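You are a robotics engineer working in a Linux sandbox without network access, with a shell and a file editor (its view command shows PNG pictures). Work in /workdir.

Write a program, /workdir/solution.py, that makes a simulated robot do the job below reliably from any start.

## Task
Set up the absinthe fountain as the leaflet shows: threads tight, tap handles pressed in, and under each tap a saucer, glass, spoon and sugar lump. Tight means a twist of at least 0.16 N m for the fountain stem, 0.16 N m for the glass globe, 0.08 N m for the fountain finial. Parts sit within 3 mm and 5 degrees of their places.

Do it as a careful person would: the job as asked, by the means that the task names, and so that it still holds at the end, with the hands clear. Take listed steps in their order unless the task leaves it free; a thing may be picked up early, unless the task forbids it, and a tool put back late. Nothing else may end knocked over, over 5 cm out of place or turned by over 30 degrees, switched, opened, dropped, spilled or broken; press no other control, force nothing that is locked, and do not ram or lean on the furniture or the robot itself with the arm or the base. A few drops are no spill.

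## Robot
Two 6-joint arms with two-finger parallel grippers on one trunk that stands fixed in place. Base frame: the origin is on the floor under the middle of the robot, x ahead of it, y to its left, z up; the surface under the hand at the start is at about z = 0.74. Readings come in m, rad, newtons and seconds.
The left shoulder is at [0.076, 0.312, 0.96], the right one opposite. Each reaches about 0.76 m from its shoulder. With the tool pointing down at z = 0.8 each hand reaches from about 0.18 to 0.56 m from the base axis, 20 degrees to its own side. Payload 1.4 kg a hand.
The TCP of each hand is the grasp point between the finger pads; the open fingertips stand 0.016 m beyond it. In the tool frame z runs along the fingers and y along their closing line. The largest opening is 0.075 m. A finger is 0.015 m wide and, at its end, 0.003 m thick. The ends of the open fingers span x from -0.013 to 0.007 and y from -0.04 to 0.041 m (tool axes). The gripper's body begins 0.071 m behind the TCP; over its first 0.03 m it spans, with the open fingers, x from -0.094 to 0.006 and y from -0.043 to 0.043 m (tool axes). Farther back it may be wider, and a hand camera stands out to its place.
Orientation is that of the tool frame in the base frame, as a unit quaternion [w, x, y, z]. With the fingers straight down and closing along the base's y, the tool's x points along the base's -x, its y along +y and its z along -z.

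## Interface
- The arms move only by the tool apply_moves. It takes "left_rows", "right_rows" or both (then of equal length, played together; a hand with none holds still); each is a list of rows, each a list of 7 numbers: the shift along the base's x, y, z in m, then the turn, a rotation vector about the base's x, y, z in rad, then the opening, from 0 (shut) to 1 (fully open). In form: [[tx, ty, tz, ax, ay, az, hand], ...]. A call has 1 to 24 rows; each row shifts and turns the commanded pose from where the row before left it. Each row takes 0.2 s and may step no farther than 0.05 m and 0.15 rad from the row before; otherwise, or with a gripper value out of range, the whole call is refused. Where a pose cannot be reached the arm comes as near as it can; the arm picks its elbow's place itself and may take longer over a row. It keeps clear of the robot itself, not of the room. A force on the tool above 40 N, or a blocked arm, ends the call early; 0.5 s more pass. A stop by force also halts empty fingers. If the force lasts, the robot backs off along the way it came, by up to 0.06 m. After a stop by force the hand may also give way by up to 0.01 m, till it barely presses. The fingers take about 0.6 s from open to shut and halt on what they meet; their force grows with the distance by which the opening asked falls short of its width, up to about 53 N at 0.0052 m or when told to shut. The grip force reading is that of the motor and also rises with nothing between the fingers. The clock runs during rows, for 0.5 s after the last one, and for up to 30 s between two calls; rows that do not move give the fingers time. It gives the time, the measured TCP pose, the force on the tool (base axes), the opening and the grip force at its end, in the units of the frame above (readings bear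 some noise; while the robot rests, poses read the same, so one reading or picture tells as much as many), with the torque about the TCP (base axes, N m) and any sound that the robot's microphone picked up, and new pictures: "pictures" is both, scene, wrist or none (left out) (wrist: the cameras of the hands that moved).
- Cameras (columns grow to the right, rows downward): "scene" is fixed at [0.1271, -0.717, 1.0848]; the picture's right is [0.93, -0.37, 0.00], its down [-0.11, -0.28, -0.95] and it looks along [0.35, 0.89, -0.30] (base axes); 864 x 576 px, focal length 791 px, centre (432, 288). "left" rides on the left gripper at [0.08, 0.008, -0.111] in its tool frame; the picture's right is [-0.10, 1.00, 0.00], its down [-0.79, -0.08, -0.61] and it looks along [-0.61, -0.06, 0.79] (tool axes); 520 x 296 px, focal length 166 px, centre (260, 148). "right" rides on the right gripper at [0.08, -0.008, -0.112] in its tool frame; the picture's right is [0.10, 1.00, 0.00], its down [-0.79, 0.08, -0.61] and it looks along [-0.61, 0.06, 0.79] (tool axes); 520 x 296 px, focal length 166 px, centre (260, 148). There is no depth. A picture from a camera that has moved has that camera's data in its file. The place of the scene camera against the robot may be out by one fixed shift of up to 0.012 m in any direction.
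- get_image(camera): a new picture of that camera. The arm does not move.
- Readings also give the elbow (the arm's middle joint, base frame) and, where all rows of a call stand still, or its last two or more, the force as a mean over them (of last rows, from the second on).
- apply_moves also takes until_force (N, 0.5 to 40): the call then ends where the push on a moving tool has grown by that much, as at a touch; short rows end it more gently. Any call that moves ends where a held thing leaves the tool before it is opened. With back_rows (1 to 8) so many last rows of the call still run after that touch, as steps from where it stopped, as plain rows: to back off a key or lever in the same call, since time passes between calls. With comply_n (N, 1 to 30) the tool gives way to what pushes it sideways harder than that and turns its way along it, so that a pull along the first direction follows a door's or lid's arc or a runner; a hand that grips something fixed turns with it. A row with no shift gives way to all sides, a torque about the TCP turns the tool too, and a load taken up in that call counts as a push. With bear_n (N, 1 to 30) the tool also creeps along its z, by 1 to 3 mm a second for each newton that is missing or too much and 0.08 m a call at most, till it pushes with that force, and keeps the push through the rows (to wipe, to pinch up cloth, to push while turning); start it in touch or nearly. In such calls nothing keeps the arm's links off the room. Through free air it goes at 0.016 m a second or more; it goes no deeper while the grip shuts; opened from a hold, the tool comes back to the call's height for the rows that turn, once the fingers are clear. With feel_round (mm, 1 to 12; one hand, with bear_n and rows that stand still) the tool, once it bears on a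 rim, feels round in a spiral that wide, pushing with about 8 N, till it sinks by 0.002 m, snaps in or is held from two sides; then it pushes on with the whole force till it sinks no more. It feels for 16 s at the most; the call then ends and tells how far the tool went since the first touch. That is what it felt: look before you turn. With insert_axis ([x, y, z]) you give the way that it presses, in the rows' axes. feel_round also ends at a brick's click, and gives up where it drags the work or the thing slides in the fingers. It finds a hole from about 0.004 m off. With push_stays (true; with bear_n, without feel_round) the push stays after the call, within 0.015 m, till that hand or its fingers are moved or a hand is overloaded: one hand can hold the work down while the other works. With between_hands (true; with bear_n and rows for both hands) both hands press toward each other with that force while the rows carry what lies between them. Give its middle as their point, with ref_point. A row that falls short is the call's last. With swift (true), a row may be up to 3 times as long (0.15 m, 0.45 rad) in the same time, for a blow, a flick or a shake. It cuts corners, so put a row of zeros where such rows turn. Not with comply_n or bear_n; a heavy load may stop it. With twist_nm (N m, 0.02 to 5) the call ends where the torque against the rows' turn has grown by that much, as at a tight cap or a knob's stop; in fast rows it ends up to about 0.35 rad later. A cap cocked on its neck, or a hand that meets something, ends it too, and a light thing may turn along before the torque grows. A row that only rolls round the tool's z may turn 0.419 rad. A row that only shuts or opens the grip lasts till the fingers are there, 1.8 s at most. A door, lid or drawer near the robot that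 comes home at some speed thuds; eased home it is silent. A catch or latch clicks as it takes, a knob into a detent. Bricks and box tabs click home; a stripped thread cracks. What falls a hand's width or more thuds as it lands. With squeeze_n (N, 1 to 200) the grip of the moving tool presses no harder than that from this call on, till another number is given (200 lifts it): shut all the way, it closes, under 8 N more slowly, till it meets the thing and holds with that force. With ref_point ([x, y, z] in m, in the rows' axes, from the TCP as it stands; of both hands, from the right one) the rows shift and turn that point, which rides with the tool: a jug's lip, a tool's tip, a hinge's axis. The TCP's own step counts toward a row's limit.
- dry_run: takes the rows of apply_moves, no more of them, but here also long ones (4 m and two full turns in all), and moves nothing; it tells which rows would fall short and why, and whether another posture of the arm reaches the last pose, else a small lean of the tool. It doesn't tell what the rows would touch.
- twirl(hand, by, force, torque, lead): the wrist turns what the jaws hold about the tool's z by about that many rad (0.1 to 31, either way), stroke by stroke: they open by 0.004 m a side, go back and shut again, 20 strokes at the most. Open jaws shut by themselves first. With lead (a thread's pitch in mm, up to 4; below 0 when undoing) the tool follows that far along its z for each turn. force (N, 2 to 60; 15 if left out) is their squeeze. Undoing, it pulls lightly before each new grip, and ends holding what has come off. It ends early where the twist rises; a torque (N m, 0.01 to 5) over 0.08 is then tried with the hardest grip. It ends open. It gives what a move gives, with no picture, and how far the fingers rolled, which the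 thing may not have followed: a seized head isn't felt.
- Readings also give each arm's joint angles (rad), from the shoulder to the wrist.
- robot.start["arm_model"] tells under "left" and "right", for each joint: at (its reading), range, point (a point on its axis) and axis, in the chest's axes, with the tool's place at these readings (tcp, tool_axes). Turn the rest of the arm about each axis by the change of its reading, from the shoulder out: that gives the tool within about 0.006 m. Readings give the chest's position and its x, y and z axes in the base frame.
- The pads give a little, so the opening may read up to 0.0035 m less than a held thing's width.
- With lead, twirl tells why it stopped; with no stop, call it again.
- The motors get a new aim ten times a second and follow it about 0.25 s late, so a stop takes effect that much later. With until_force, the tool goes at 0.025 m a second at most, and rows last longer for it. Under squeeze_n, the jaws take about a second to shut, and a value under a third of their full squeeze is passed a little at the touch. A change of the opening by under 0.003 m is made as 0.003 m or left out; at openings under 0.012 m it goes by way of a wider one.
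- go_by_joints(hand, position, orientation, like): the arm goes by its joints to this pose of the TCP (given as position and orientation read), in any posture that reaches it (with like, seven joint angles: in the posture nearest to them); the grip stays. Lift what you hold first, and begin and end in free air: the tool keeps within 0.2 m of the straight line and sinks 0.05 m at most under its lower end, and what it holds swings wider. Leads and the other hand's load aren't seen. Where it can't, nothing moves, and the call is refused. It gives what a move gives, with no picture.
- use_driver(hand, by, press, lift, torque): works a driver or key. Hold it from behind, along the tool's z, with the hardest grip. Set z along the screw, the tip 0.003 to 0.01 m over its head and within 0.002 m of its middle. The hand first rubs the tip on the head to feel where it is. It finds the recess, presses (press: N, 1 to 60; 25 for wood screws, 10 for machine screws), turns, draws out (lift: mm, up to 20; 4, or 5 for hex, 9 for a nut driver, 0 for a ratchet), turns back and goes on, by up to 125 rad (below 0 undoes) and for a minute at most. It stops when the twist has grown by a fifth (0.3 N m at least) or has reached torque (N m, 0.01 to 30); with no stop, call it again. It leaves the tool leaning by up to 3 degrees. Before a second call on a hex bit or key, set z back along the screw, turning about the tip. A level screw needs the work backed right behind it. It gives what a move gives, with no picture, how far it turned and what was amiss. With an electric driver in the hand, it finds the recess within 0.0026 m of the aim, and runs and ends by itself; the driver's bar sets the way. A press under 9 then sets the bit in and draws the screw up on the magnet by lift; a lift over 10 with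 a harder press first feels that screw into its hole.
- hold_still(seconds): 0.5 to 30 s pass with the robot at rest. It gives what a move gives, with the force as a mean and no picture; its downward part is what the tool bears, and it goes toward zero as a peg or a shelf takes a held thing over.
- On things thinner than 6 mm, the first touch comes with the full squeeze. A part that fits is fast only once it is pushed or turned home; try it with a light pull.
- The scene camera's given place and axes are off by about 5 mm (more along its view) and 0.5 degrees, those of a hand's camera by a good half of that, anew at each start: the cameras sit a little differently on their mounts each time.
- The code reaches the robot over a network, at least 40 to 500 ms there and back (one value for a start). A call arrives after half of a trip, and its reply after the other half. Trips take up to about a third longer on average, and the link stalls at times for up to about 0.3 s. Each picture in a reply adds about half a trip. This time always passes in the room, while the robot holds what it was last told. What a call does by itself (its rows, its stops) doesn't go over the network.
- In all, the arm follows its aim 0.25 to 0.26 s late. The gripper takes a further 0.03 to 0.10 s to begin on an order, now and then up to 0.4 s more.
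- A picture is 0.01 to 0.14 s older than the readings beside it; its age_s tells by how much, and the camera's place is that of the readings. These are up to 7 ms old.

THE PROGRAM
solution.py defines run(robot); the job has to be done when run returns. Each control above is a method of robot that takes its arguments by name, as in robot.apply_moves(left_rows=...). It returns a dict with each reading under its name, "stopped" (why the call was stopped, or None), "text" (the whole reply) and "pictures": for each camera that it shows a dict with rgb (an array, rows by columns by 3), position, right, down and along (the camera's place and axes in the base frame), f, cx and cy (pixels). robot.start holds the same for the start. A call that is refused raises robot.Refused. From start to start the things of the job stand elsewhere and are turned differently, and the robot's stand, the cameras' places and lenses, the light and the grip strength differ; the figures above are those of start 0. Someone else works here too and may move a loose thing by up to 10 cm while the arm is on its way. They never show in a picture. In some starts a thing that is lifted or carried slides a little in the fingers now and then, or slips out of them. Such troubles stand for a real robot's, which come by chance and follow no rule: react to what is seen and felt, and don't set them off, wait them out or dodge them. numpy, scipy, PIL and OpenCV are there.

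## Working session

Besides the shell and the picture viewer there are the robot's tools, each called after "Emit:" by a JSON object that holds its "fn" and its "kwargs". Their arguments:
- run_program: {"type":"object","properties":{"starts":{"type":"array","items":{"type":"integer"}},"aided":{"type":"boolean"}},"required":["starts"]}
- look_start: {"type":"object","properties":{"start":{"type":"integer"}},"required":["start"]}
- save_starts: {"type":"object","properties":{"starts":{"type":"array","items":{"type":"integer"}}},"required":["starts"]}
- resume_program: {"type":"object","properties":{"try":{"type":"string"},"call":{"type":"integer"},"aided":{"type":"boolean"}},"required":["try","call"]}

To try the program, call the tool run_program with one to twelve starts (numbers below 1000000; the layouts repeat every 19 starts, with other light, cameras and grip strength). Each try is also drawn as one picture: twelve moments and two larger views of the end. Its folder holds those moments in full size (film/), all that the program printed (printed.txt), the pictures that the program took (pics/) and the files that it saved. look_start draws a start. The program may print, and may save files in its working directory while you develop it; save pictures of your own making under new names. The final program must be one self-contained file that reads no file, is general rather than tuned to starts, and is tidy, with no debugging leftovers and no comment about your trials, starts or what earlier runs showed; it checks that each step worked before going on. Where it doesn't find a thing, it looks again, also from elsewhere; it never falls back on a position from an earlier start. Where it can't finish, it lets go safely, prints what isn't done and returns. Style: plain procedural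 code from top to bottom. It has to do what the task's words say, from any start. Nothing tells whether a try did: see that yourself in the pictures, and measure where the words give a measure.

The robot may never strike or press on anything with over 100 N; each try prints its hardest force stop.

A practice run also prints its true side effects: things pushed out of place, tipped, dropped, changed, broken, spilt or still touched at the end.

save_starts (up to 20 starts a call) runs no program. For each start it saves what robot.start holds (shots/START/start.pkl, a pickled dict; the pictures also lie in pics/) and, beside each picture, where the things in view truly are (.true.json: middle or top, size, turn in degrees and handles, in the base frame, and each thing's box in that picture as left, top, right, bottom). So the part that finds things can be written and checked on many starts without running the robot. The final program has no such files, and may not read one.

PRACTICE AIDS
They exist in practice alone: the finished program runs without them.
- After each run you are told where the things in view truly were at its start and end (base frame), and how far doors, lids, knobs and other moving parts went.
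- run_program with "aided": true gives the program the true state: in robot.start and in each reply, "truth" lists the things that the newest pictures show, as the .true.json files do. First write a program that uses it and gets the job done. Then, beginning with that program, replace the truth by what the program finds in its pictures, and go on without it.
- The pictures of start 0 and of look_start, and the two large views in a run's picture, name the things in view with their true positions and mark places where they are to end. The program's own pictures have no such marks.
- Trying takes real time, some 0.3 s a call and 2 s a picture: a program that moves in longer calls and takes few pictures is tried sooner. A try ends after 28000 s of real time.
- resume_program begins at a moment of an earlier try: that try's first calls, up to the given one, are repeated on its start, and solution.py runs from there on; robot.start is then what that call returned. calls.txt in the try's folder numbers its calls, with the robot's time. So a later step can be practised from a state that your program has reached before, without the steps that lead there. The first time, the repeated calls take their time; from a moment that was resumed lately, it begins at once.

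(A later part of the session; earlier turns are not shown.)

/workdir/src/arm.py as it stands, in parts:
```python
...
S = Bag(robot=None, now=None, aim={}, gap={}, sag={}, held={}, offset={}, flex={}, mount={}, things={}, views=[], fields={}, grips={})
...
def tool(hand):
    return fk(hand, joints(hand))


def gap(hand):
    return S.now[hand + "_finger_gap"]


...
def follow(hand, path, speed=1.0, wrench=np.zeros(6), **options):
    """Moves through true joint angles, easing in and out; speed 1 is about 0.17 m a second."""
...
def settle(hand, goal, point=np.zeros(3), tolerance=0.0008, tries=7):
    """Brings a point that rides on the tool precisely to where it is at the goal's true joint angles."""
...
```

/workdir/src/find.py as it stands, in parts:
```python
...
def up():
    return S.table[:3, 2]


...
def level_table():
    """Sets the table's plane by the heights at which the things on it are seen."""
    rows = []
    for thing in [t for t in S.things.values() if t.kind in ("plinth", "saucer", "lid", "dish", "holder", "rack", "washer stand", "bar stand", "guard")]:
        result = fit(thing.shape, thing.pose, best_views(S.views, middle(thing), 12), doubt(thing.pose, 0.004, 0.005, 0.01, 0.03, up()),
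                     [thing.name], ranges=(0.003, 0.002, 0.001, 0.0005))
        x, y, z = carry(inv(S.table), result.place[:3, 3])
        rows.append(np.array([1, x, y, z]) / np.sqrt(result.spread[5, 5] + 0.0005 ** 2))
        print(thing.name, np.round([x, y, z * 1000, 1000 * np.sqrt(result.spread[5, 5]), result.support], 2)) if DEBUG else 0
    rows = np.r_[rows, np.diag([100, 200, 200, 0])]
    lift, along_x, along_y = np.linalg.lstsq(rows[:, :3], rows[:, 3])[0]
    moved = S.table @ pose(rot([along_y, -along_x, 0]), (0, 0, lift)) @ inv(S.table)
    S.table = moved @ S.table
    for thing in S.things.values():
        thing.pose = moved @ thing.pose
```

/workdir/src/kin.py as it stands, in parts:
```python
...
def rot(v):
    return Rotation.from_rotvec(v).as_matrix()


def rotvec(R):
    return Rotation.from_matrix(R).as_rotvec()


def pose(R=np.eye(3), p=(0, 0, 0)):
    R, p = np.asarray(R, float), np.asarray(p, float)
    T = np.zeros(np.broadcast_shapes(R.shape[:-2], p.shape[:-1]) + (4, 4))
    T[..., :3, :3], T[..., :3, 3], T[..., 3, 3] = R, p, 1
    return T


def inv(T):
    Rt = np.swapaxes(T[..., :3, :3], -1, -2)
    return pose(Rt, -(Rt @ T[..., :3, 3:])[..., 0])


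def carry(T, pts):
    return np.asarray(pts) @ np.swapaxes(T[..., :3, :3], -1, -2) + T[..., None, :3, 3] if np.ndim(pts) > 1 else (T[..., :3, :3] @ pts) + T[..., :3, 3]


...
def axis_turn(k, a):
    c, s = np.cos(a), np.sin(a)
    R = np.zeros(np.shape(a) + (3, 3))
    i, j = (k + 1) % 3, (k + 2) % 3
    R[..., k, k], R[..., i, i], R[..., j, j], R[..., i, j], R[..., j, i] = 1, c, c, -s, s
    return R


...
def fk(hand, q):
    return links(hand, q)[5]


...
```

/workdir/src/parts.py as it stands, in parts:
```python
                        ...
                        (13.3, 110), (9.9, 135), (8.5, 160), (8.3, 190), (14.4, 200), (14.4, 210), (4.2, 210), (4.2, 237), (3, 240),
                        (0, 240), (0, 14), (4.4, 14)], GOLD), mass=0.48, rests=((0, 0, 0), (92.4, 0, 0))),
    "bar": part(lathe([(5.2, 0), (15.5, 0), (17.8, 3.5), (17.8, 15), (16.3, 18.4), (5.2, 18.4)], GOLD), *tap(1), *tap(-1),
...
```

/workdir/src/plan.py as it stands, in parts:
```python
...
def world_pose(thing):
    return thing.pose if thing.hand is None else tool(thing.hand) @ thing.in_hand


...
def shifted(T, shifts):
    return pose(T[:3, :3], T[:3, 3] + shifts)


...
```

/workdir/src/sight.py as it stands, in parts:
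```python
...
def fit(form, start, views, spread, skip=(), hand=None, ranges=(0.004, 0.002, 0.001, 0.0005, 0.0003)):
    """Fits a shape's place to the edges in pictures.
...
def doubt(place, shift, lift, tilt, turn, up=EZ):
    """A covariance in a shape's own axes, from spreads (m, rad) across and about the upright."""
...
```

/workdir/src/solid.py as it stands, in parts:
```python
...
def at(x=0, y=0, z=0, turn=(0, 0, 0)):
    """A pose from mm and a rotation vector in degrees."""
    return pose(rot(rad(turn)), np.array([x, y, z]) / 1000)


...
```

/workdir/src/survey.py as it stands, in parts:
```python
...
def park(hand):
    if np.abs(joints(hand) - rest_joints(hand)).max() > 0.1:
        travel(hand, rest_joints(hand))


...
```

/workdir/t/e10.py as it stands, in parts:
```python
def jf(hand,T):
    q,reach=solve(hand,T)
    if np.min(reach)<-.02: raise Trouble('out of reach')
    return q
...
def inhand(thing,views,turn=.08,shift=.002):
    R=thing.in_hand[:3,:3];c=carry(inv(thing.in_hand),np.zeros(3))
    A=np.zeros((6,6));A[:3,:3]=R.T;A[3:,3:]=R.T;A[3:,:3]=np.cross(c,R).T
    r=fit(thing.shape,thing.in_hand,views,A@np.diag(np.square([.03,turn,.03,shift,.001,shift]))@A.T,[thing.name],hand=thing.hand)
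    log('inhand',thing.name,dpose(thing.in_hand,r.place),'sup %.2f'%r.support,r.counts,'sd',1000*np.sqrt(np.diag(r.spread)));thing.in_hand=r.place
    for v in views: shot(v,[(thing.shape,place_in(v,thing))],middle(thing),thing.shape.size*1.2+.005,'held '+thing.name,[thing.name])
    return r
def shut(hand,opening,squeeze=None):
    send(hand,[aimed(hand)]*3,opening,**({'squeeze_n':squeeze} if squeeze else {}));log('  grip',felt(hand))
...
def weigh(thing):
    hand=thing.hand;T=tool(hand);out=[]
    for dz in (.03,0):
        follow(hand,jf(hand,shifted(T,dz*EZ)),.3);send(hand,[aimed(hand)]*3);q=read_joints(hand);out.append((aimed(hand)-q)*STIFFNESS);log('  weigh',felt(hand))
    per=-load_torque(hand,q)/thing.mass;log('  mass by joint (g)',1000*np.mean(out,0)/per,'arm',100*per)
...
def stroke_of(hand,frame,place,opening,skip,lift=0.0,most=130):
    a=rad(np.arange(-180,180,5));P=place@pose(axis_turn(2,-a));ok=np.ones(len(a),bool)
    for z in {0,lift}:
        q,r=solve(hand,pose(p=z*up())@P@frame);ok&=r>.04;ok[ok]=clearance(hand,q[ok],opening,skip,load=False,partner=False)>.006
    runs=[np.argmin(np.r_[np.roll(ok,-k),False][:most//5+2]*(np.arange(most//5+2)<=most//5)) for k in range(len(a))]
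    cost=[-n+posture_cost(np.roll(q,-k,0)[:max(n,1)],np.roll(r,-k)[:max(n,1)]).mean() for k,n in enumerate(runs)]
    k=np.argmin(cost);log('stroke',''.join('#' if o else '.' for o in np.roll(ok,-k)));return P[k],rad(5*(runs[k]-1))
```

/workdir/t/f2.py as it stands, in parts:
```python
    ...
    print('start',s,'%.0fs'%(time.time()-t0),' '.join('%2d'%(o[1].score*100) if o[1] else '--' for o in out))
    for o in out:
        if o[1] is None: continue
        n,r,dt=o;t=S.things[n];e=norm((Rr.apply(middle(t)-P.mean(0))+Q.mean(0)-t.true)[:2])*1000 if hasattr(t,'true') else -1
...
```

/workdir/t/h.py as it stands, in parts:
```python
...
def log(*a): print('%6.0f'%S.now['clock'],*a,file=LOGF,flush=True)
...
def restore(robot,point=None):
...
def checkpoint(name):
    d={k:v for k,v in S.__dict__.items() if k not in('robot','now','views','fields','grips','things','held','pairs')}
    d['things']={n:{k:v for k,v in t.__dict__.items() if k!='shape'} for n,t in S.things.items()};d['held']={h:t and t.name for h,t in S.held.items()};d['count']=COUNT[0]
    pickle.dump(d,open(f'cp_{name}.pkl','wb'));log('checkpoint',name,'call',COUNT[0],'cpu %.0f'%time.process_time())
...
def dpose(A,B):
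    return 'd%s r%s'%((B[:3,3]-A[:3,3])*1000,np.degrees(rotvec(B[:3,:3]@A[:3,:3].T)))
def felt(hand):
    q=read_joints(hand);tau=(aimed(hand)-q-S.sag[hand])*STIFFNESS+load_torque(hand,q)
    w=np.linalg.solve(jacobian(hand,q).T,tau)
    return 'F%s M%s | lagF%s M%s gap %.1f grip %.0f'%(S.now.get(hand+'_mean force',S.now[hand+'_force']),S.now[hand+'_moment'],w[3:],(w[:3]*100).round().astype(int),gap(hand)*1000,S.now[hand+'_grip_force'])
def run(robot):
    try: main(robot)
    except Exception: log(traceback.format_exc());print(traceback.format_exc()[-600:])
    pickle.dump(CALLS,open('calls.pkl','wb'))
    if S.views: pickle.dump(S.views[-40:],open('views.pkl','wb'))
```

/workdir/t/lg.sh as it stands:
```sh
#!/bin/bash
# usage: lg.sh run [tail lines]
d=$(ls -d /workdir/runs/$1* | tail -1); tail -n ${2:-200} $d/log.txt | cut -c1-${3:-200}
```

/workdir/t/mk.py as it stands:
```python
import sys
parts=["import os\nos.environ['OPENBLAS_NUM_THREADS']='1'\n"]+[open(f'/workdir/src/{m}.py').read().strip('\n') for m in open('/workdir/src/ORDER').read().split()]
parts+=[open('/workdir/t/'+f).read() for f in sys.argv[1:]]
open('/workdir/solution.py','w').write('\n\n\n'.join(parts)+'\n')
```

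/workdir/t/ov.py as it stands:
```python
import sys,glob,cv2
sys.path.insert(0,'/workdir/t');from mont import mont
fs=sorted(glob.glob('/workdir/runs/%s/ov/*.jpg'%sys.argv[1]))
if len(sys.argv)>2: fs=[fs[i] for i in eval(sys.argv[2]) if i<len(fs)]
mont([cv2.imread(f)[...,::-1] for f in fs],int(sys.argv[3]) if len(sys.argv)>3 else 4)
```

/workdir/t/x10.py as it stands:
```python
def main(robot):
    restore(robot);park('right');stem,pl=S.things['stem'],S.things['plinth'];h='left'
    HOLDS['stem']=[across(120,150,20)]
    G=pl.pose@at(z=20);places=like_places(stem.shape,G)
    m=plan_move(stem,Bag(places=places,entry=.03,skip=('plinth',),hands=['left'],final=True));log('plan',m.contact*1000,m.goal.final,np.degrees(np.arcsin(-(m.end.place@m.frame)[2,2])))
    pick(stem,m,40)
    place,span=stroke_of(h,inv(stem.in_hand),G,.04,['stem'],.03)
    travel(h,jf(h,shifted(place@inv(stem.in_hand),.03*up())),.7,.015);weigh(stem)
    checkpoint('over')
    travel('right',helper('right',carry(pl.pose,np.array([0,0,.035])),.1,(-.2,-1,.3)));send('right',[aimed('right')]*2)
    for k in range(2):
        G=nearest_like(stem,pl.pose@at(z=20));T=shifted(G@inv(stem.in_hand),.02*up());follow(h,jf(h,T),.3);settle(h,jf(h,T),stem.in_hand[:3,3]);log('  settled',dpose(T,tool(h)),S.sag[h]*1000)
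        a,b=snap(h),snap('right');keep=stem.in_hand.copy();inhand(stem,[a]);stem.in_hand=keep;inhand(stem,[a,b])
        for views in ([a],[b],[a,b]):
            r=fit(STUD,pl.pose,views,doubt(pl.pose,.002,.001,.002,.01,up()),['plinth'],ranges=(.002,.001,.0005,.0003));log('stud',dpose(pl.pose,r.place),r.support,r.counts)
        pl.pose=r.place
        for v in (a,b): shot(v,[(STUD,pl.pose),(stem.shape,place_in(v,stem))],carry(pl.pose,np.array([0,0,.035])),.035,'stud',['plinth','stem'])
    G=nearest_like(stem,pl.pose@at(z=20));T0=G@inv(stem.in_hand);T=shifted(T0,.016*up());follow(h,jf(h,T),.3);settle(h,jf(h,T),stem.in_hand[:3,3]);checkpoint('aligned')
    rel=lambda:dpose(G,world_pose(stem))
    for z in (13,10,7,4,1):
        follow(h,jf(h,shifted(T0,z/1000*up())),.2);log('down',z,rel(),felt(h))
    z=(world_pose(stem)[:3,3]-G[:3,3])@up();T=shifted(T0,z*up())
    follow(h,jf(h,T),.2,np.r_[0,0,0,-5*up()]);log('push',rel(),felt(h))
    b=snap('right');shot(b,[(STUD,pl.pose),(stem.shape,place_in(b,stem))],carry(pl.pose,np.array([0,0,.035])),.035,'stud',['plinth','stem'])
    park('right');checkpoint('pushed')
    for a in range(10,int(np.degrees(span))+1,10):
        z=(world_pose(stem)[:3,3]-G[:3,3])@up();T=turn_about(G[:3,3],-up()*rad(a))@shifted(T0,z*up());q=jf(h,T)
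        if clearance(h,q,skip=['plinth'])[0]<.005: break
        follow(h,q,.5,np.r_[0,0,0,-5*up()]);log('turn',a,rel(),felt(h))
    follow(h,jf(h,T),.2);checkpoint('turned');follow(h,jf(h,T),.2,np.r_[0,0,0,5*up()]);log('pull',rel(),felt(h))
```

View /workdir/t/a.png

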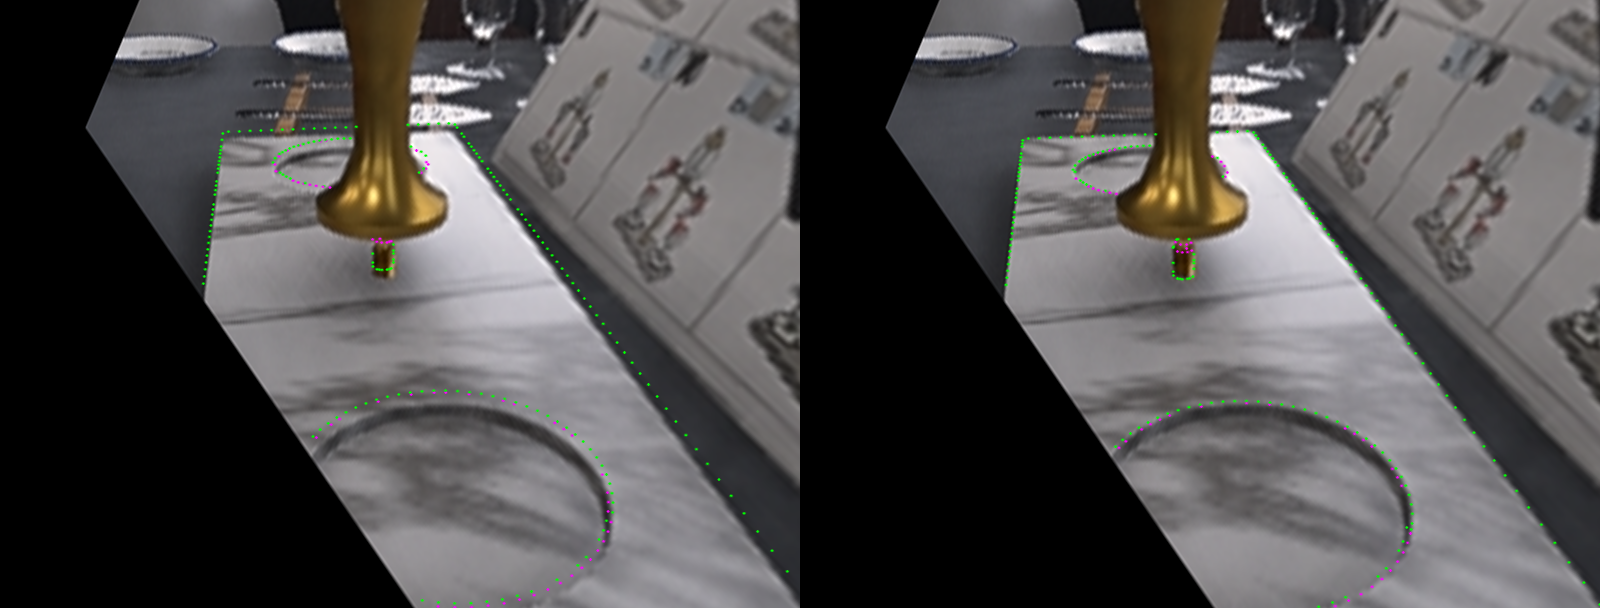

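```bash
cd /workdir; python3 - <<'E'
f=open('src/find.py').read()
i=f.index("        x, y, z = carry(inv(S.table), result.place[:3, 3])")
f=f[:i]+'''        thing.pose = result.place
        x, y, z = carry(inv(S.table), result.place[:3, 3])
        rows.append(np.array([1, x, y, z]) / np.sqrt(result.spread[5, 5] + 0.0005 ** 2))
    rows = np.r_[rows, np.diag([100, 200, 200, 0])]
    lift, along_x, along_y = np.linalg.lstsq(rows[:, :3], rows[:, 3])[0]
    S.table = S.table @ pose(rot([along_y, -along_x, 0]), (0, 0, lift))
'''
open('src/find.py','w').write(f)
f=open('t/f2.py').read()
f=f.replace("    for o in out:\n","    print('   heights',[(n[:3],round(1000*carry(inv(S.table),t.pose[:3,3])[2],1)) for n,t in S.things.items() if t.kind in ('plinth','saucer','lid','dish','holder','rack','guard','glass','leaflet')].__repr__().replace('np.float64','').replace(\"'\",'').replace('(','').replace(')','').replace(',',''),'plinth tilt',np.degrees((inv(S.table)@S.things['plinth'].pose)[:2,2]).round(2))\n    for o in out:\n")
open('t/f2.py','w').write(f)
E
(python3 t/f2.py "[3,0,1,2,4,6,7,8,9]" > t/o1.txt 2>&1 &) ; python3 t/f2.py "[5,10,11,12,13,14,15,16,17,18]" > t/o2.txt 2>&1; sleep 5; cat t/o1.txt t/o2.txt | cut -c1-170
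```

```text
start 3 35s 70 68 53 52 83 63 62 26 85 70 84 42 36 57 43 42 48 48 32 27 25 38 42 32
   heights [pli 0.3 lea 2.5 sau -0.7 sau 0.8 hol 0.3 rac -0.3 lid 0.0 dis -0.6 gla 1.3 gla 1.1 gua 0.7] plinth tilt [-0.45  0.09]
start 0 31s 75 80 56 56 81 72 69 33 94 80 86 73 37 61 55 50 50 49 38 34 34 40 46 41
   heights [pli 0.1 lea 1.5 sau -0.7 sau 0.7 hol -0.5 rac -0.2 lid 0.2 dis -0.2 gla 0.8 gla 0.1 gua 0.4] plinth tilt [0.07 0.05]
start 1 40s 72 77 57 54 75 59 55 34 89 72 75 71 34 47 40 36 50 48 27 32 31 33 36 34
   heights [pli 0.4 lea 3.5 sau -0.5 sau 0.3 hol -0.1 rac -0.3 lid -0.1 dis -0.5 gla 1.5 gla 1.6 gua 1.1] plinth tilt [-0.2   0.02]
   sugar 2      sup0.27 p0.77 sc0.34 err 31  0.9s [ -92. -489.   12.]
start 2 61s 77 76 52 51 88 67 68 42 82 75 78 53 35 62 56 43 50 44 32 32 32 39 47 41
   heights [pli -0.1 lea 1.7 sau 0.4 sau -0.5 hol -0.3 rac -0.1 lid 0.0 dis -0.1 gla 2.3 gla 1.2 gua 0.3] plinth tilt [-0.19  0.  ]
   stem         sup0.38 p0.91 sc0.54 err 5  4.0s [125. 264.  17.]
start 4 62s 76 70 59 58 84 72 65 39 94 79 83 46 38 57 54 27 51 51 37 37 33 43 49 41
   heights [pli 0.2 lea 2.0 sau 0.4 sau -0.2 hol -0.4 rac -0.4 lid 0.2 dis -0.3 gla 0.9 gla 0.9 gua 1.3] plinth tilt [-0.1  -0.04]
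start 6 59s 68 72 49 48 80 62 58 32 81 70 68 52 34 49 40 37 45 44 29 26 22 35 42 38
   heights [pli 0.3 lea 2.1 sau 1.0 sau -0.7 hol 0.1 rac -0.6 lid -0.3 dis -0.2 gla 1.2 gla 0.6 gua 0.6] plinth tilt [-0.42  0.08]
start 7 67s 75 54 57 54 87 65 70 39 88 80 86 43 37 35 46 42 46 44 34 31 29 42 46 44
   heights [pli 0.4 lea 1.2 sau -0.4 sau 0.2 hol -1.3 rac -0.4 lid 0.3 dis -0.1 gla 0.8 gla 0.9 gua 0.9] plinth tilt [-0.01  0.03]
start 8 63s 78 90 61 59 82 63 66 39 97 79 82 59 38 51 45 43 50 48 30 36 35 38 44 44
   heights [pli 0.1 lea 2.6 sau 0.4 sau -0.6 hol -0.9 rac -0.3 lid 0.5 dis -0.1 gla 1.4 gla 1.1 gua 0.2] plinth tilt [ 0.   -0.03]
start 9 50s 77 87 54 52 80 69 70 37 91 74 77 48 36 53 50 45 50 50 31 32 32 39 47 38
   heights [pli -0.0 lea 2.6 sau 0.7 sau -0.5 hol -0.0 rac -0.3 lid 0.2 dis -0.4 gla 1.3 gla 1.4 gua 0.8] plinth tilt [-0.06  0.05]
start 5 34s 65 74 52 51 75 61 59 32 84 69 74 42 35 53 46 41 49 49 31 28 27 40 45 38
   heights [pli 0.2 lea 1.7 sau 0.9 sau -1.0 hol -0.1 rac -0.3 lid 0.3 dis -0.5 gla 0.8 gla 1.3 gua 0.8] plinth tilt [-0.19  0.11]
start 10 32s 79 82 58 57 86 70 69 41 94 81 85 56 37 67 49 43 50 49 31 37 35 37 41 36
   heights [pli 0.0 lea 2.5 sau 0.2 sau -0.3 hol -0.2 rac -0.1 lid 0.2 dis -0.4 gla 1.4 gla 1.5 gua 0.8] plinth tilt [-0.18  0.  ]
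start 11 41s 73 84 62 61 76 72 62 33 90 72 80 70 37 55 50 44 52 52 35 35 34 39 45 39
   heights [pli 0.2 lea 2.6 sau -0.2 sau 0.8 hol -0.1 rac -0.3 lid 0.1 dis -0.1 gla 0.9 gla 0.9 gua 0.9] plinth tilt [-0.06  0.01]
start 12 63s 76 79 53 52 77 70 70 34 85 74 76 70 36 63 45 42 51 49 32 35 34 39 45 41
   heights [pli 0.1 lea 2.6 sau 0.5 sau -0.4 hol -0.2 rac -0.4 lid 0.1 dis -0.5 gla 1.5 gla 1.3 gua 1.1] plinth tilt [-0.14 -0.  ]
start 13 61s 76 78 55 53 85 67 62 40 93 82 87 69 37 59 50 45 49 49 35 34 33 40 47 44
   heights [pli 0.3 lea 2.8 sau 0.3 sau -0.8 hol 0.1 rac -0.3 lid 0.5 dis -1.0 gla 1.5 gla 1.2 gua 0.0] plinth tilt [-0.06 -0.1 ]
start 14 62s 76 71 58 44 78 63 62 43 81 67 76 45 36 46 39 37 47 47 32 32 31 36 42 42
   heights [pli 0.4 lea 3.2 sau 0.2 sau 0.0 hol -0.8 rac -0.4 lid 0.1 dis 0.3 gla 0.8 gla 0.7 gua 0.4] plinth tilt [-0.16 -0.05]
start 15 59s 75 82 57 55 80 62 60 40 91 78 74 50 35 53 47 42 49 44 31 34 32 37 43 40
   heights [pli 0.4 lea 2.7 sau 0.6 sau -0.4 hol -0.0 rac -0.4 lid -0.0 dis -0.3 gla 1.6 gla 1.3 gua 0.5] plinth tilt [-0.22 -0.02]
start 16 53s 77 80 65 60 79 70 65 36 94 80 86 64 38 28 55 50 53 52 32 36 36 43 50 46
   heights [pli 0.0 lea 2.2 sau -0.4 sau 0.8 hol -0.4 rac -0.2 lid 0.2 dis -0.1 gla 1.2 gla 1.3 gua 0.5] plinth tilt [-0.07  0.05]
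start 17 51s 78 79 61 61 83 71 73 39 96 80 89 43 36 62 40 40 52 51 34 36 35 42 47 44
   heights [pli 0.1 lea 1.1 sau -0.5 sau 0.5 hol 0.1 rac -0.3 lid 0.1 dis -0.5 gla 1.7 gla 1.5 gua 0.9] plinth tilt [-0.05 -0.02]
start 18 51s 75 74 60 56 86 68 67 43 94 79 81 61 36 61 43 40 48 45 39 37 34 42 46 44
   heights [pli 0.3 lea 2.4 sau 0.3 sau -0.3 hol 0.1 rac 0.0 lid 0.0 dis -0.3 gla 1.3 gla 1.0 gua 0.2] plinth tilt [-0.08 -0.11]
```

```bash
cd /workdir
python3 - <<'E'
x=open('/workdir/t/x10.py').read()
i,j=x.index("        for views in ([a],[b],[a,b]):"),x.index("        pl.pose=r.place")
x=x[:i]+"        r=fit(pl.shape,pl.pose,[a,b],doubt(pl.pose,.002,.002,.005,.01,up()),['plinth'],ranges=(.002,.001,.0005,.0003));log('plinth',dpose(pl.pose,r.place),r.support,r.counts)\n"+x[j:]
x=x.replace("keep=stem.in_hand.copy();inhand(stem,[a]);stem.in_hand=keep;","").replace(";weigh(stem)","").replace("for v in (a,b): shot","for v in (b,): shot")
x=x.replace("for z in (13,10,7,4,1):","for z in (13,10,7):").replace("park('right');checkpoint('pushed')","checkpoint('pushed');park('right')").replace("range(10,int(np.degrees(span))+1,10)","range(20,int(np.degrees(span))+1,20)")
open('/workdir/t/x10.py','w').write(x)
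h=open('/workdir/t/h.py').read()
i,j=h.index("def felt(hand):"),h.index("def run(robot):")
h=h[:i]+'''def felt(hand):
    return 'F%s M%s gap %.1f grip %.0f'%(S.now.get(hand+'_mean force',S.now[hand+'_force']),S.now[hand+'_moment'],gap(hand)*1000,S.now[hand+'_grip_force'])
'''+h[j:]
open('/workdir/t/h.py','w').write(h)
E
sed -i 's/mass=0.48/mass=0.46/' src/parts.py; python3 t/mk.py h.py e10.py x10.py
```

```text
(no output)
```

Emit:
{"fn": "run_program", "kwargs": {"starts": [3]}}

```text
start 3: the program ran to its end; ended at 104 s after 58 calls; force stops 0; side effects: af stem is still touched; picture: runs/013_start3/film.png
truly, at the start (base frame, m): marble plinth middle [0.444, 0.275, 0.756], turned -93.0 degrees; tap bar middle [0.307, 0.257, 0.777], turned -102.0 degrees; rubber washer middle [0.306, 0.457, 0.757], turned -79.0 degrees; ice guard middle [0.455, -0.071, 0.796], turned 166.0 degrees; fountain lid middle [0.538, -0.276, 0.758], turned -125.0 degrees; bistro saucer middle [0.341, 0.729, 0.75], turned 118.0 degrees; absinthe glass middle [0.629, 0.566, 0.802], turned 93.0 degrees; absinthe spoon middle [0.494, 0.593, 0.753], turned 169.0 degrees; sugar lump middle [0.374, -0.245, 0.752], turned -130.0 degrees; bistro saucer middle [0.49, 0.728, 0.75], turned -174.0 degrees; absinthe glass middle [0.608, 0.681, 0.802], turned 0.0 degrees; absinthe spoon middle [0.479, 0.514, 0.753], turned 169.0 degrees; sugar lump middle [0.359, -0.276, 0.752], turned -100.0 degrees; fountain stem middle [0.685, 0.487, 0.86], turned -84.0 degrees; glass globe middle [0.624, -0.062, 0.81], turned -96.0 degrees; fountain finial middle [0.304, 0.069, 0.751], turned 120.0 degrees
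truly, at the end (base frame, m): marble plinth middle [0.444, 0.275, 0.756], turned -93.0 degrees; tap bar middle [0.307, 0.257, 0.777], turned -102.0 degrees; rubber washer middle [0.306, 0.457, 0.757], turned -79.0 degrees; ice guard middle [0.455, -0.071, 0.796], turned 166.0 degrees; fountain lid middle [0.538, -0.276, 0.758], turned -125.0 degrees; bistro saucer middle [0.341, 0.729, 0.75], turned 118.0 degrees; absinthe glass middle [0.629, 0.566, 0.802], turned 93.0 degrees; absinthe spoon middle [0.494, 0.593, 0.753], turned 169.0 degrees; sugar lump middle [0.374, -0.245, 0.752], turned -130.0 degrees; bistro saucer middle [0.49, 0.728, 0.75], turned -174.0 degrees; absinthe glass middle [0.608, 0.681, 0.802], turned 0.0 degrees; absinthe spoon middle [0.479, 0.514, 0.753], turned 169.0 degrees; sugar lump middle [0.359, -0.276, 0.752], turned -100.0 degrees; fountain stem middle [0.444, 0.275, 0.885], turned -129.0 degrees; glass globe middle [0.624, -0.062, 0.81], turned -96.0 degrees; fountain finial middle [0.304, 0.069, 0.751], turned 120.0 degrees
```

```bash
cd /workdir; t/lg.sh 013 30; python3 t/ov.py 013_start3 "[5,8,9]" 5
```

```text
    12   arrive d[-1.  -1.1  2. ] r[ 0.1 -0.1 -0. ]
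    18   settled d[ 0.3 -0.5 -0.6] r[-0.1  0.2  0. ] [ 2.1  4.8 -5.9  2.5  2.   1.3]
    18 refit stem d[ 0.3 -0.1  0.3] r[-0.  -0.1  0. ] sup 0.48 [192 145]
    21   settled d[ 0.6 -0.1 -0. ] r[0.  0.2 0.1] [-0.2  0.7 -5.2  4.7  1.9  0. ]
    23   grip F[0.44, 0.4, 0.02] M[0.02, 0.02, 0.0] gap 21.8 grip 36
    23   expected width 20.8 d[ 0.8 -0.   0. ] r[0.1 0.2 0.2]
    27   lifted d[1.7 0.4 1.1] r[-0.1 -0.   0. ] F[1.22, 0.42, -4.16] M[0.01, -0.01, 0.02] gap 21.8 grip 36
    27 inhand stem d[-1.5 -0.6  3.9] r[ 0.1 -1.4 -0.1] sup 0.47 [129] sd [11.6 33.6 29.6  4.   1.4  1.4]
    27 stroke ##############################.......................................###
    37 checkpoint over call 19 cpu 3
    57   settled d[-1.1  0.  -0.6] r[ 0.  -0.2  0.1] [ 3.5 -9.6 11.9 -3.4  0.   0. ]
    57 inhand stem d[-5.9 -0.6  8.2] r[ 0.1 -3.9 -0.3] sup 0.50 [137 105] sd [ 4.  11.2 29.5  1.2  0.5  0.6]
    57 plinth d[-1.2 -0.6 -0.6] r[-0.2  0.2  0.1] 0.5087448193515969 [ 70 264]
    63   settled d[-1.  -0.3 -0.1] r[ 0.1 -0.1 -0.1] [-1.8  4.   1.5 -1.3 -3.  -1.9]
    63 inhand stem d[-0.6 -0.1  0.2] r[ 0.  -0.4 -0.1] sup 0.56 [137 109] sd [ 3.5  9.4 29.5  1.   0.4  0.6]
    63 plinth d[-0.1 -0.2  0.1] r[-0.   0.1  0. ] 0.5024310795631101 [108 269]
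    70 checkpoint aligned call 43 cpu 4
    71 down 13 d[ 2.3 -0.  13.5] r[ 0.1 -0.3 -0.2] F[0.9, -0.4, -3.6] M[-0.06, 0.05, -0.01] gap 21.6 grip 35
    72 down 10 d[ 1.8  0.2 12.1] r[ 0.1 -0.2 -0.3] F[-0.6, -0.6, -2.7] M[-0.02, -0.02, 0.04] gap 21.6 grip 35
    74 down 7 d[1.3 0.2 8.8] r[ 0.1 -0.3 -0.3] F[-0.6, 0.3, -4.2] M[-0.03, 0.01, 0.02] gap 21.6 grip 36
    75 push d[ 1.4 -0.8  5. ] r[-0.2 -0.2  0. ] F[2.4, 0.3, -1.6] M[0.05, 0.05, -0.03] gap 21.6 grip 35
    75 checkpoint pushed call 48 cpu 4
    88 turn 20 d[1.3 0.1 4.9] r[ -0.5  -0.1 -19.8] F[-1.4, 1.5, -1.6] M[-0.05, -0.07, 0.02] gap 21.6 grip 35
    90 turn 40 d[1.2 0.  4.7] r[ -0.7  -0.2 -39.9] F[1.8, -0.8, 0.0] M[0.01, -0.03, 0.06] gap 21.6 grip 35
    92 turn 60 d[ 0.9 -0.5  4.4] r[ -0.9  -0.4 -59.7] F[2.8, -0.2, -0.2] M[-0.11, 0.07, 0.05] gap 21.6 grip 34
    95 turn 80 d[-0.6  0.4  4.3] r[ -1.2   0.3 -79.6] F[3.8, -2.5, -2.2] M[-0.11, 0.1, 0.09] gap 21.6 grip 35
    97 turn 100 d[-0.  -0.6  4.6] r[ -1.4   0.  -99.7] F[-1.9, -0.5, 0.7] M[-0.01, -0.02, 0.04] gap 21.6 grip 35
   100 turn 120 d[0.  1.3 5. ] r[  -1.5    0.3 -120. ] F[-1.5, -2.2, -3.7] M[-0.07, -0.1, 0.05] gap 21.6 grip 34
   102 checkpoint turned call 57 cpu 5
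   104 pull d[ 2.1 -1.4  6.8] r[  -1.2   -0.3 -120.4] F[0.5, 0.5, -7.4] M[0.02, 0.08, 0.04] gap 21.4 grip 35
```

View /workdir/t/a.png

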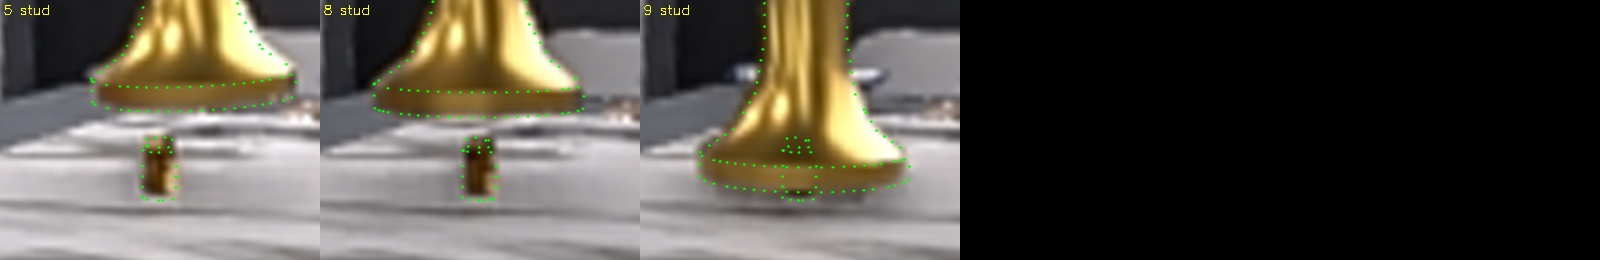

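```bash
cd /workdir; cat > t/x12.py <<'E'
def main(robot):
    restore(robot,'/workdir/runs/013_start3/cp_turned.pkl');stem,pl=S.things['stem'],S.things['plinth'];h='left'
    G=pl.pose@at(z=20);frame=inv(stem.in_hand);z=.0045;P=world_pose(stem);T=tool(h)
    stem.pose=P;stem.hand=None;S.held[h]=None;S.sag[h]=np.zeros(6);follow(h,jf(h,T),.2);shut(h,.04)
    place,span=stroke_of(h,frame,G,.04,['stem']);total=120
    arc=lambda a,z:jf(h,shifted(place,z*up())@pose(axis_turn(2,-np.atleast_1d(a)))@frame)
    for n in range(9):
        follow(h,arc(np.linspace(span,0,12),z),.8);settle(h,arc(0,z)[0],tolerance=.0015);checkpoint('s%d'%n);shut(h,0,60)
        for a in np.linspace(0,span,7)[1:]:
            r=follow(h,arc([a-span/12,a],z),.6);total+=np.degrees(span)/6
            log('turn %.0f'%total,dpose(fk(h,arc(a,0)[0]),tool(h)),felt(h))
        shut(h,.04);log('open',dpose(fk(h,arc(a,0)[0]),tool(h)))
E
python3 t/mk.py h.py e10.py x12.py
```

```text
(no output)
```

Emit:
{"fn": "resume_program", "kwargs": {"try": "013_start3", "call": 57}}

```text
start 3: the program ran to its end; ended at 334 s after 96 calls; force stops 0; side effects: none; picture: runs/014_start3/film.png
truly, at the start (base frame, m): marble plinth middle [0.444, 0.275, 0.756], turned -93.0 degrees; tap bar middle [0.307, 0.257, 0.777], turned -102.0 degrees; rubber washer middle [0.306, 0.457, 0.757], turned -79.0 degrees; ice guard middle [0.455, -0.071, 0.796], turned 166.0 degrees; fountain lid middle [0.538, -0.276, 0.758], turned -125.0 degrees; bistro saucer middle [0.341, 0.729, 0.75], turned 118.0 degrees; absinthe glass middle [0.629, 0.566, 0.802], turned 93.0 degrees; absinthe spoon middle [0.494, 0.593, 0.753], turned 169.0 degrees; sugar lump middle [0.374, -0.245, 0.752], turned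 -130.0 degrees; bistro saucer middle [0.49, 0.728, 0.75], turned -174.0 degrees; absinthe glass middle [0.608, 0.681, 0.802], turned 0.0 degrees; absinthe spoon middle [0.479, 0.514, 0.753], turned 169.0 degrees; sugar lump middle [0.359, -0.276, 0.752], turned -100.0 degrees; fountain stem middle [0.685, 0.487, 0.86], turned -84.0 degrees; glass globe middle [0.624, -0.062, 0.81], turned -96.0 degrees; fountain finial middle [0.304, 0.069, 0.751], turned 120.0 degrees
truly, at the end (base frame, m): marble plinth middle [0.444, 0.275, 0.756], turned -93.0 degrees; tap bar middle [0.307, 0.257, 0.777], turned -102.0 degrees; rubber washer middle [0.306, 0.457, 0.757], turned -79.0 degrees; ice guard middle [0.455, -0.071, 0.796], turned 166.0 degrees; fountain lid middle [0.538, -0.276, 0.758], turned -125.0 degrees; bistro saucer middle [0.341, 0.729, 0.75], turned 118.0 degrees; absinthe glass middle [0.629, 0.566, 0.802], turned 93.0 degrees; absinthe spoon middle [0.494, 0.593, 0.753], turned 169.0 degrees; sugar lump middle [0.374, -0.245, 0.752], turned -130.0 degrees; bistro saucer middle [0.49, 0.728, 0.75], turned -174.0 degrees; absinthe glass middle [0.608, 0.681, 0.802], turned 0.0 degrees; absinthe spoon middle [0.479, 0.514, 0.753], turned 169.0 degrees; sugar lump middle [0.359, -0.276, 0.752], turned -100.0 degrees; fountain stem middle [0.444, 0.275, 0.881], turned 140.0 degrees; glass globe middle [0.624, -0.062, 0.81], turned -96.0 degrees; fountain finial middle [0.304, 0.069, 0.751], turned 120.0 degrees
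```

```bash
cd /workdir; t/lg.sh 014 100 | grep -v -e checkpoint -e open -e '  grip' | awk '{print}' | sed 's/  */ /g'
```

```text
 106 stroke ##############################.......................................###
 120 turn 142 d[ 0.4 -0.2 4.6] r[ 0. -0.2 0.7] F[0.3, -0.7, -0.5] M[-0.11, -0.05, 0.0] gap 22.1 grip 57
 122 turn 163 d[0.5 0.4 4.4] r[-0. 0.1 0.8] F[-1.1, -0.4, -1.0] M[-0.03, -0.12, 0.12] gap 22.1 grip 57
 124 turn 185 d[ 0.2 -0.8 4.2] r[-0. 0.3 0.4] F[-2.8, 0.6, -0.6] M[-0.05, -0.13, 0.03] gap 22.1 grip 57
 126 turn 207 d[-0. -0.7 4. ] r[-0. 0.2 0.5] F[-1.1, 0.4, 0.7] M[-0.05, -0.02, 0.0] gap 22.1 grip 56
 128 turn 228 d[ 0.3 -0.1 4.2] r[0.2 0.3 0.6] F[-2.3, 0.0, 0.3] M[-0.02, -0.01, 0.01] gap 21.8 grip 57
 131 turn 250 d[0.8 0.8 4.4] r[0.2 0.2 0.4] F[-1.8, -0.7, 0.0] M[-0.04, 0.14, 0.08] gap 21.8 grip 57
 144 turn 272 d[ 0.2 -0.3 3.5] r[ 0.2 -0.2 0.2] F[1.9, -1.0, -0.4] M[-0.11, -0.04, 0.01] gap 22.1 grip 58
 146 turn 293 d[ 0.2 -0. 3.2] r[0.1 0.2 0.5] F[-0.3, -0.9, 0.6] M[-0.16, -0.05, 0.04] gap 22.1 grip 57
 149 turn 315 d[0.4 0. 3.2] r[-0. 0.3 0.5] F[-2.7, -0.1, 1.6] M[0.05, 0.05, 0.06] gap 22.1 grip 57
 151 turn 337 d[-0. 0.3 3.1] r[0. 0.2 0.7] F[0.1, -1.1, -1.4] M[-0.07, -0.02, 0.02] gap 22.1 grip 57
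 153 turn 358 d[-0.1 0.4 3.4] r[0.1 0.2 0.7] F[-0.2, -0.5, 0.5] M[-0.06, 0.08, 0.01] gap 22.1 grip 57
 156 turn 380 d[0.5 1.1 3.4] r[0.4 0. 0.5] F[0.6, -0.6, -0.8] M[-0.08, 0.24, 0.01] gap 22.1 grip 57
 170 turn 402 d[1. 0.2 3.7] r[0.2 0.5 0.7] F[0.3, -0.9, 0.5] M[-0.1, -0.05, 0.01] gap 22.1 grip 57
 172 turn 423 d[0.7 0.3 3.2] r[0.3 0.9 0.6] F[-3.3, -0.6, 0.9] M[-0.12, -0.08, 0.03] gap 22.1 grip 57
 175 turn 445 d[0.7 0.3 3.3] r[0.5 1.2 0.3] F[-3.6, -0.4, 2.7] M[0.01, 0.09, 0.05] gap 21.8 grip 57
 177 turn 467 d[0.3 0.2 3.3] r[0.4 0.6 0.2] F[-2.0, -1.2, 0.6] M[0.1, -0.07, 0.04] gap 21.8 grip 58
 179 turn 488 d[0.4 0.5 3.7] r[0.5 0.7 0. ] F[1.0, -0.2, -0.6] M[0.11, -0.08, 0.07] gap 21.8 grip 57
 182 turn 510 d[0.9 1.3 3.9] r[ 0.5 0.4 -0.2] F[0.8, -1.3, 0.2] M[-0.07, 0.06, 0.01] gap 21.8 grip 57
 195 turn 532 d[1.5 0.1 4.1] r[0.3 0.5 0.9] F[0.2, 0.1, 0.6] M[-0.07, -0.12, -0.02] gap 21.6 grip 57
 197 turn 553 d[1.5 0.7 3.4] r[0.4 1. 0.6] F[-1.9, -0.5, 0.6] M[-0.06, 0.0, 0.02] gap 21.6 grip 58
 199 turn 575 d[1.6 0.3 3.5] r[ 0.5 1. -0.1] F[-2.9, -0.6, 3.8] M[0.16, -0.02, 0.02] gap 21.6 grip 57
 202 turn 597 d[1.3 0.2 3.6] r[ 0.6 0.6 -0.3] F[-2.9, -0.8, 1.1] M[0.16, -0.09, 0.06] gap 21.6 grip 57
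 204 turn 618 d[1.3 0.4 3.8] r[ 0.5 0.5 -0.6] F[-2.6, -2.4, 0.1] M[0.1, -0.14, 0.07] gap 21.6 grip 58
 206 turn 640 d[1.4 0.5 4.4] r[ 0.4 0.3 -0.5] F[-1.7, -1.2, -1.7] M[0.01, -0.22, 0.05] gap 21.6 grip 57
 220 turn 662 d[1.9 0.7 5.3] r[0.2 0.1 0.6] F[0.1, -0.5, -0.3] M[-0.06, -0.18, 0.06] gap 21.1 grip 57
 222 turn 683 d[2.1 0.9 4.7] r[0.2 0.3 1.1] F[-0.2, -0.4, 0.1] M[0.03, -0.1, 0.1] gap 21.1 grip 57
 224 turn 705 d[2.2 0.3 4.5] r[0.2 0.5 0.2] F[-2.5, -1.2, 1.0] M[0.1, -0.47, 0.04] gap 21.1 grip 57
 226 turn 727 d[ 1.8 -0. 4.4] r[ 0.2 0.2 -0.4] F[-2.6, -0.8, 1.3] M[0.09, -0.06, -0.01] gap 21.1 grip 57
 228 turn 748 d[1.7 0. 4.6] r[ 0.1 0.1 -0.3] F[-1.6, -2.0, -0.3] M[0.11, -0.11, 0.02] gap 21.1 grip 57
 231 turn 770 d[ 1.6 -0. 4.6] r[ 0.2 0.1 -0.3] F[-3.0, -3.1, 0.7] M[0.03, -0.14, 0.03] gap 21.1 grip 57
 245 turn 792 d[1.9 1.1 4.9] r[0.3 0.2 0.5] F[0.0, -1.1, 0.3] M[-0.16, -0.12, 0.02] gap 21.1 grip 57
 247 turn 813 d[1.9 0.8 4.6] r[0.4 0.5 0.9] F[-2.9, -0.7, 2.8] M[-0.12, 0.01, 0.01] gap 21.1 grip 57
 249 turn 835 d[1.7 0.1 4.4] r[ 0.4 0.8 -0. ] F[-2.3, -0.2, 2.1] M[-0.01, -0.03, -0.02] gap 21.1 grip 56
 251 turn 857 d[1.7 0.3 4.5] r[ 0.1 0.1 -0.5] F[-2.8, -0.6, 1.1] M[0.2, -0.07, 0.01] gap 21.1 grip 57
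 253 turn 878 d[ 1.7 -0. 4.7] r[ 0.1 0.3 -0.3] F[-5.1, -0.6, 1.7] M[0.2, -0.04, 0.07] gap 21.1 grip 57
 256 turn 900 d[1.7 0.4 4.8] r[-0.2 0.2 -0.2] F[-2.1, -2.2, 0.6] M[0.11, -0.03, 0.07] gap 21.1 grip 57
 270 turn 922 d[1.6 0.7 3.7] r[-0.2 -0.2 1.3] F[0.6, 0.1, 0.4] M[-0.1, -0.13, 0.07] gap 21.4 grip 57
 273 turn 943 d[1.7 0. 3.5] r[-0.3 0.3 0.9] F[0.8, -0.2, 0.1] M[0.01, 0.01, 0.02] gap 21.4 grip 57
 275 turn 965 d[1.7 0.2 3.4] r[-0.6 0.8 0.9] F[0.9, -2.0, -0.8] M[0.21, -0.02, 0.11] gap 21.4 grip 57
 277 turn 987 d[ 1.2 -0.2 3.3] r[-0.3 0.7 1.1] F[0.0, -1.4, -1.0] M[0.02, -0.09, 0.0] gap 21.4 grip 57
 279 turn 1008 d[ 1.5 -0.2 3.6] r[0. 1. 0.6] F[-0.1, 0.1, -0.6] M[0.11, -0.11, -0.01] gap 21.4 grip 57
 282 turn 1030 d[1.5 0.2 3.8] r[0.6 1. 0.2] F[-1.0, -2.3, -0.8] M[0.02, -0.05, 0.03] gap 21.4 grip 57
 295 turn 1052 d[ 0.7 -0.4 5.2] r[-0.3 -0.3 1.1] F[0.6, -0.8, -1.0] M[-0.06, -0.07, 0.0] gap 20.9 grip 57
 297 turn 1073 d[0.9 0.4 5.2] r[-0.6 0. 1.1] F[-2.5, -0.5, 1.5] M[0.01, 0.0, 0.04] gap 20.9 grip 57
 299 turn 1095 d[0.7 0.3 5. ] r[-0.6 0.4 0.9] F[-3.8, 0.0, 0.6] M[0.02, 0.0, 0.09] gap 20.9 grip 57
 302 turn 1117 d[0.5 0.4 4.9] r[-0.6 0.5 0.5] F[-0.7, -0.6, 0.8] M[0.06, -0.08, -0.01] gap 20.9 grip 57
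 304 turn 1138 d[0.7 0.7 5.2] r[-0.5 0.7 0.8] F[-0.2, -0.5, 0.3] M[0.02, 0.0, 0.02] gap 20.9 grip 57
 306 turn 1160 d[1.2 0.7 5.7] r[0.2 1.1 0.4] F[0.1, -0.5, 0.7] M[-0.03, -0.11, 0.0] gap 20.9 grip 57
 321 turn 1182 d[1. 0.8 4.1] r[-0.2 -0.3 0.9] F[1.0, -1.3, 1.1] M[-0.07, 0.01, 0.01] gap 21.1 grip 57
 323 turn 1203 d[1.1 0. 3.7] r[-0.3 0.3 1.2] F[-1.3, -0.6, 1.2] M[-0.1, -0.03, 0.06] gap 21.1 grip 57
 325 turn 1225 d[0.9 0.2 3.4] r[-0.4 0.6 0.8] F[-1.8, 0.4, 3.1] M[0.14, 0.05, -0.01] gap 21.1 grip 57
 327 turn 1247 d[0.9 0.4 3.6] r[-0.4 0.9 0.3] F[-2.8, -0.5, 0.9] M[0.16, -0.11, 0.05] gap 21.1 grip 57
 330 turn 1268 d[1. 0.1 4.1] r[-0.1 1.1 0.4] F[0.1, 1.0, -0.1] M[0.09, -0.13, 0.0] gap 21.1 grip 57
 332 turn 1290 d[1.2 0.5 4.1] r[0.3 1.1 0.4] F[-1.2, -2.2, -0.3] M[0.02, 0.0, 0.01] gap 21.1 grip 57
```

```bash
cd /workdir; tail -2 runs/014_start3/calls.txt; grep checkpoint runs/014_start3/log.txt | tail -1; cat > t/x12.py <<'E'
def main(robot):
    restore(robot,'/workdir/runs/014_start3/cp_s8.pkl');stem,pl=S.things['stem'],S.things['plinth'];h='left'
    G=pl.pose@at(z=20);frame=inv(stem.in_hand);z=.0045
    place,span=stroke_of(h,frame,G,.04,['stem']);total=1160
    arc=lambda a,z:jf(h,shifted(place,z*up())@pose(axis_turn(2,-np.atleast_1d(a)))@frame)
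    for n in range(4):
        if n: follow(h,arc(np.linspace(span,0,12),z),.8);settle(h,arc(0,z)[0],tolerance=.0015);checkpoint('s%d'%n)
        shut(h,0,60);k=1 if n==0 else 10
        for a in np.linspace(0,span,k+1)[1:]:
            r=follow(h,arc(np.linspace(a-span/k,a,12//k+1),z),.6);total+=np.degrees(span)/k
            log('turn %.0f lag %.1f'%(total,np.degrees(rotvec(tool(h)[:3,:3]@fk(h,arc(a,0)[0])[:3,:3].T))[2]),S.now['left_force'],S.now['left_moment'][2])
        shut(h,.04)
E
python3 t/mk.py h.py e10.py x12.py
```

```text
152 332.2 s apply_moves
153 333.8 s apply_moves
   317 checkpoint s8 call 145 cpu 2
```

Emit:
{"fn": "resume_program", "kwargs": {"try": "014_start3", "call": 145}}

```text
start 3: the program ran to its end; ended at 419 s after 46 calls; force stops 0; side effects: none; picture: runs/015_start3/film.png
truly, at the start (base frame, m): marble plinth middle [0.444, 0.275, 0.756], turned -93.0 degrees; tap bar middle [0.307, 0.257, 0.777], turned -102.0 degrees; rubber washer middle [0.306, 0.457, 0.757], turned -79.0 degrees; ice guard middle [0.455, -0.071, 0.796], turned 166.0 degrees; fountain lid middle [0.538, -0.276, 0.758], turned -125.0 degrees; bistro saucer middle [0.341, 0.729, 0.75], turned 118.0 degrees; absinthe glass middle [0.629, 0.566, 0.802], turned 93.0 degrees; absinthe spoon middle [0.494, 0.593, 0.753], turned 169.0 degrees; sugar lump middle [0.374, -0.245, 0.752], turned -130.0 degrees; bistro saucer middle [0.49, 0.728, 0.75], turned -174.0 degrees; absinthe glass middle [0.608, 0.681, 0.802], turned 0.0 degrees; absinthe spoon middle [0.479, 0.514, 0.753], turned 169.0 degrees; sugar lump middle [0.359, -0.276, 0.752], turned -100.0 degrees; fountain stem middle [0.685, 0.487, 0.86], turned -84.0 degrees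; glass globe middle [0.624, -0.062, 0.81], turned -96.0 degrees; fountain finial middle [0.304, 0.069, 0.751], turned 120.0 degrees
truly, at the end (base frame, m): marble plinth middle [0.445, 0.275, 0.756], turned -93.0 degrees; tap bar middle [0.307, 0.257, 0.777], turned -102.0 degrees; rubber washer middle [0.306, 0.457, 0.757], turned -79.0 degrees; ice guard middle [0.455, -0.071, 0.796], turned 166.0 degrees; fountain lid middle [0.538, -0.276, 0.758], turned -125.0 degrees; bistro saucer middle [0.341, 0.729, 0.75], turned 118.0 degrees; absinthe glass middle [0.629, 0.566, 0.802], turned 93.0 degrees; absinthe spoon middle [0.494, 0.593, 0.753], turned 169.0 degrees; sugar lump middle [0.374, -0.245, 0.752], turned -130.0 degrees; bistro saucer middle [0.49, 0.728, 0.75], turned -174.0 degrees; absinthe glass middle [0.608, 0.681, 0.802], turned 0.0 degrees; absinthe spoon middle [0.479, 0.514, 0.753], turned 169.0 degrees; sugar lump middle [0.359, -0.276, 0.752], turned -100.0 degrees; fountain stem middle [0.445, 0.275, 0.88], turned -8.0 degrees; glass globe middle [0.624, -0.062, 0.81], turned -96.0 degrees; fountain finial middle [0.304, 0.069, 0.751], turned 120.0 degrees
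```

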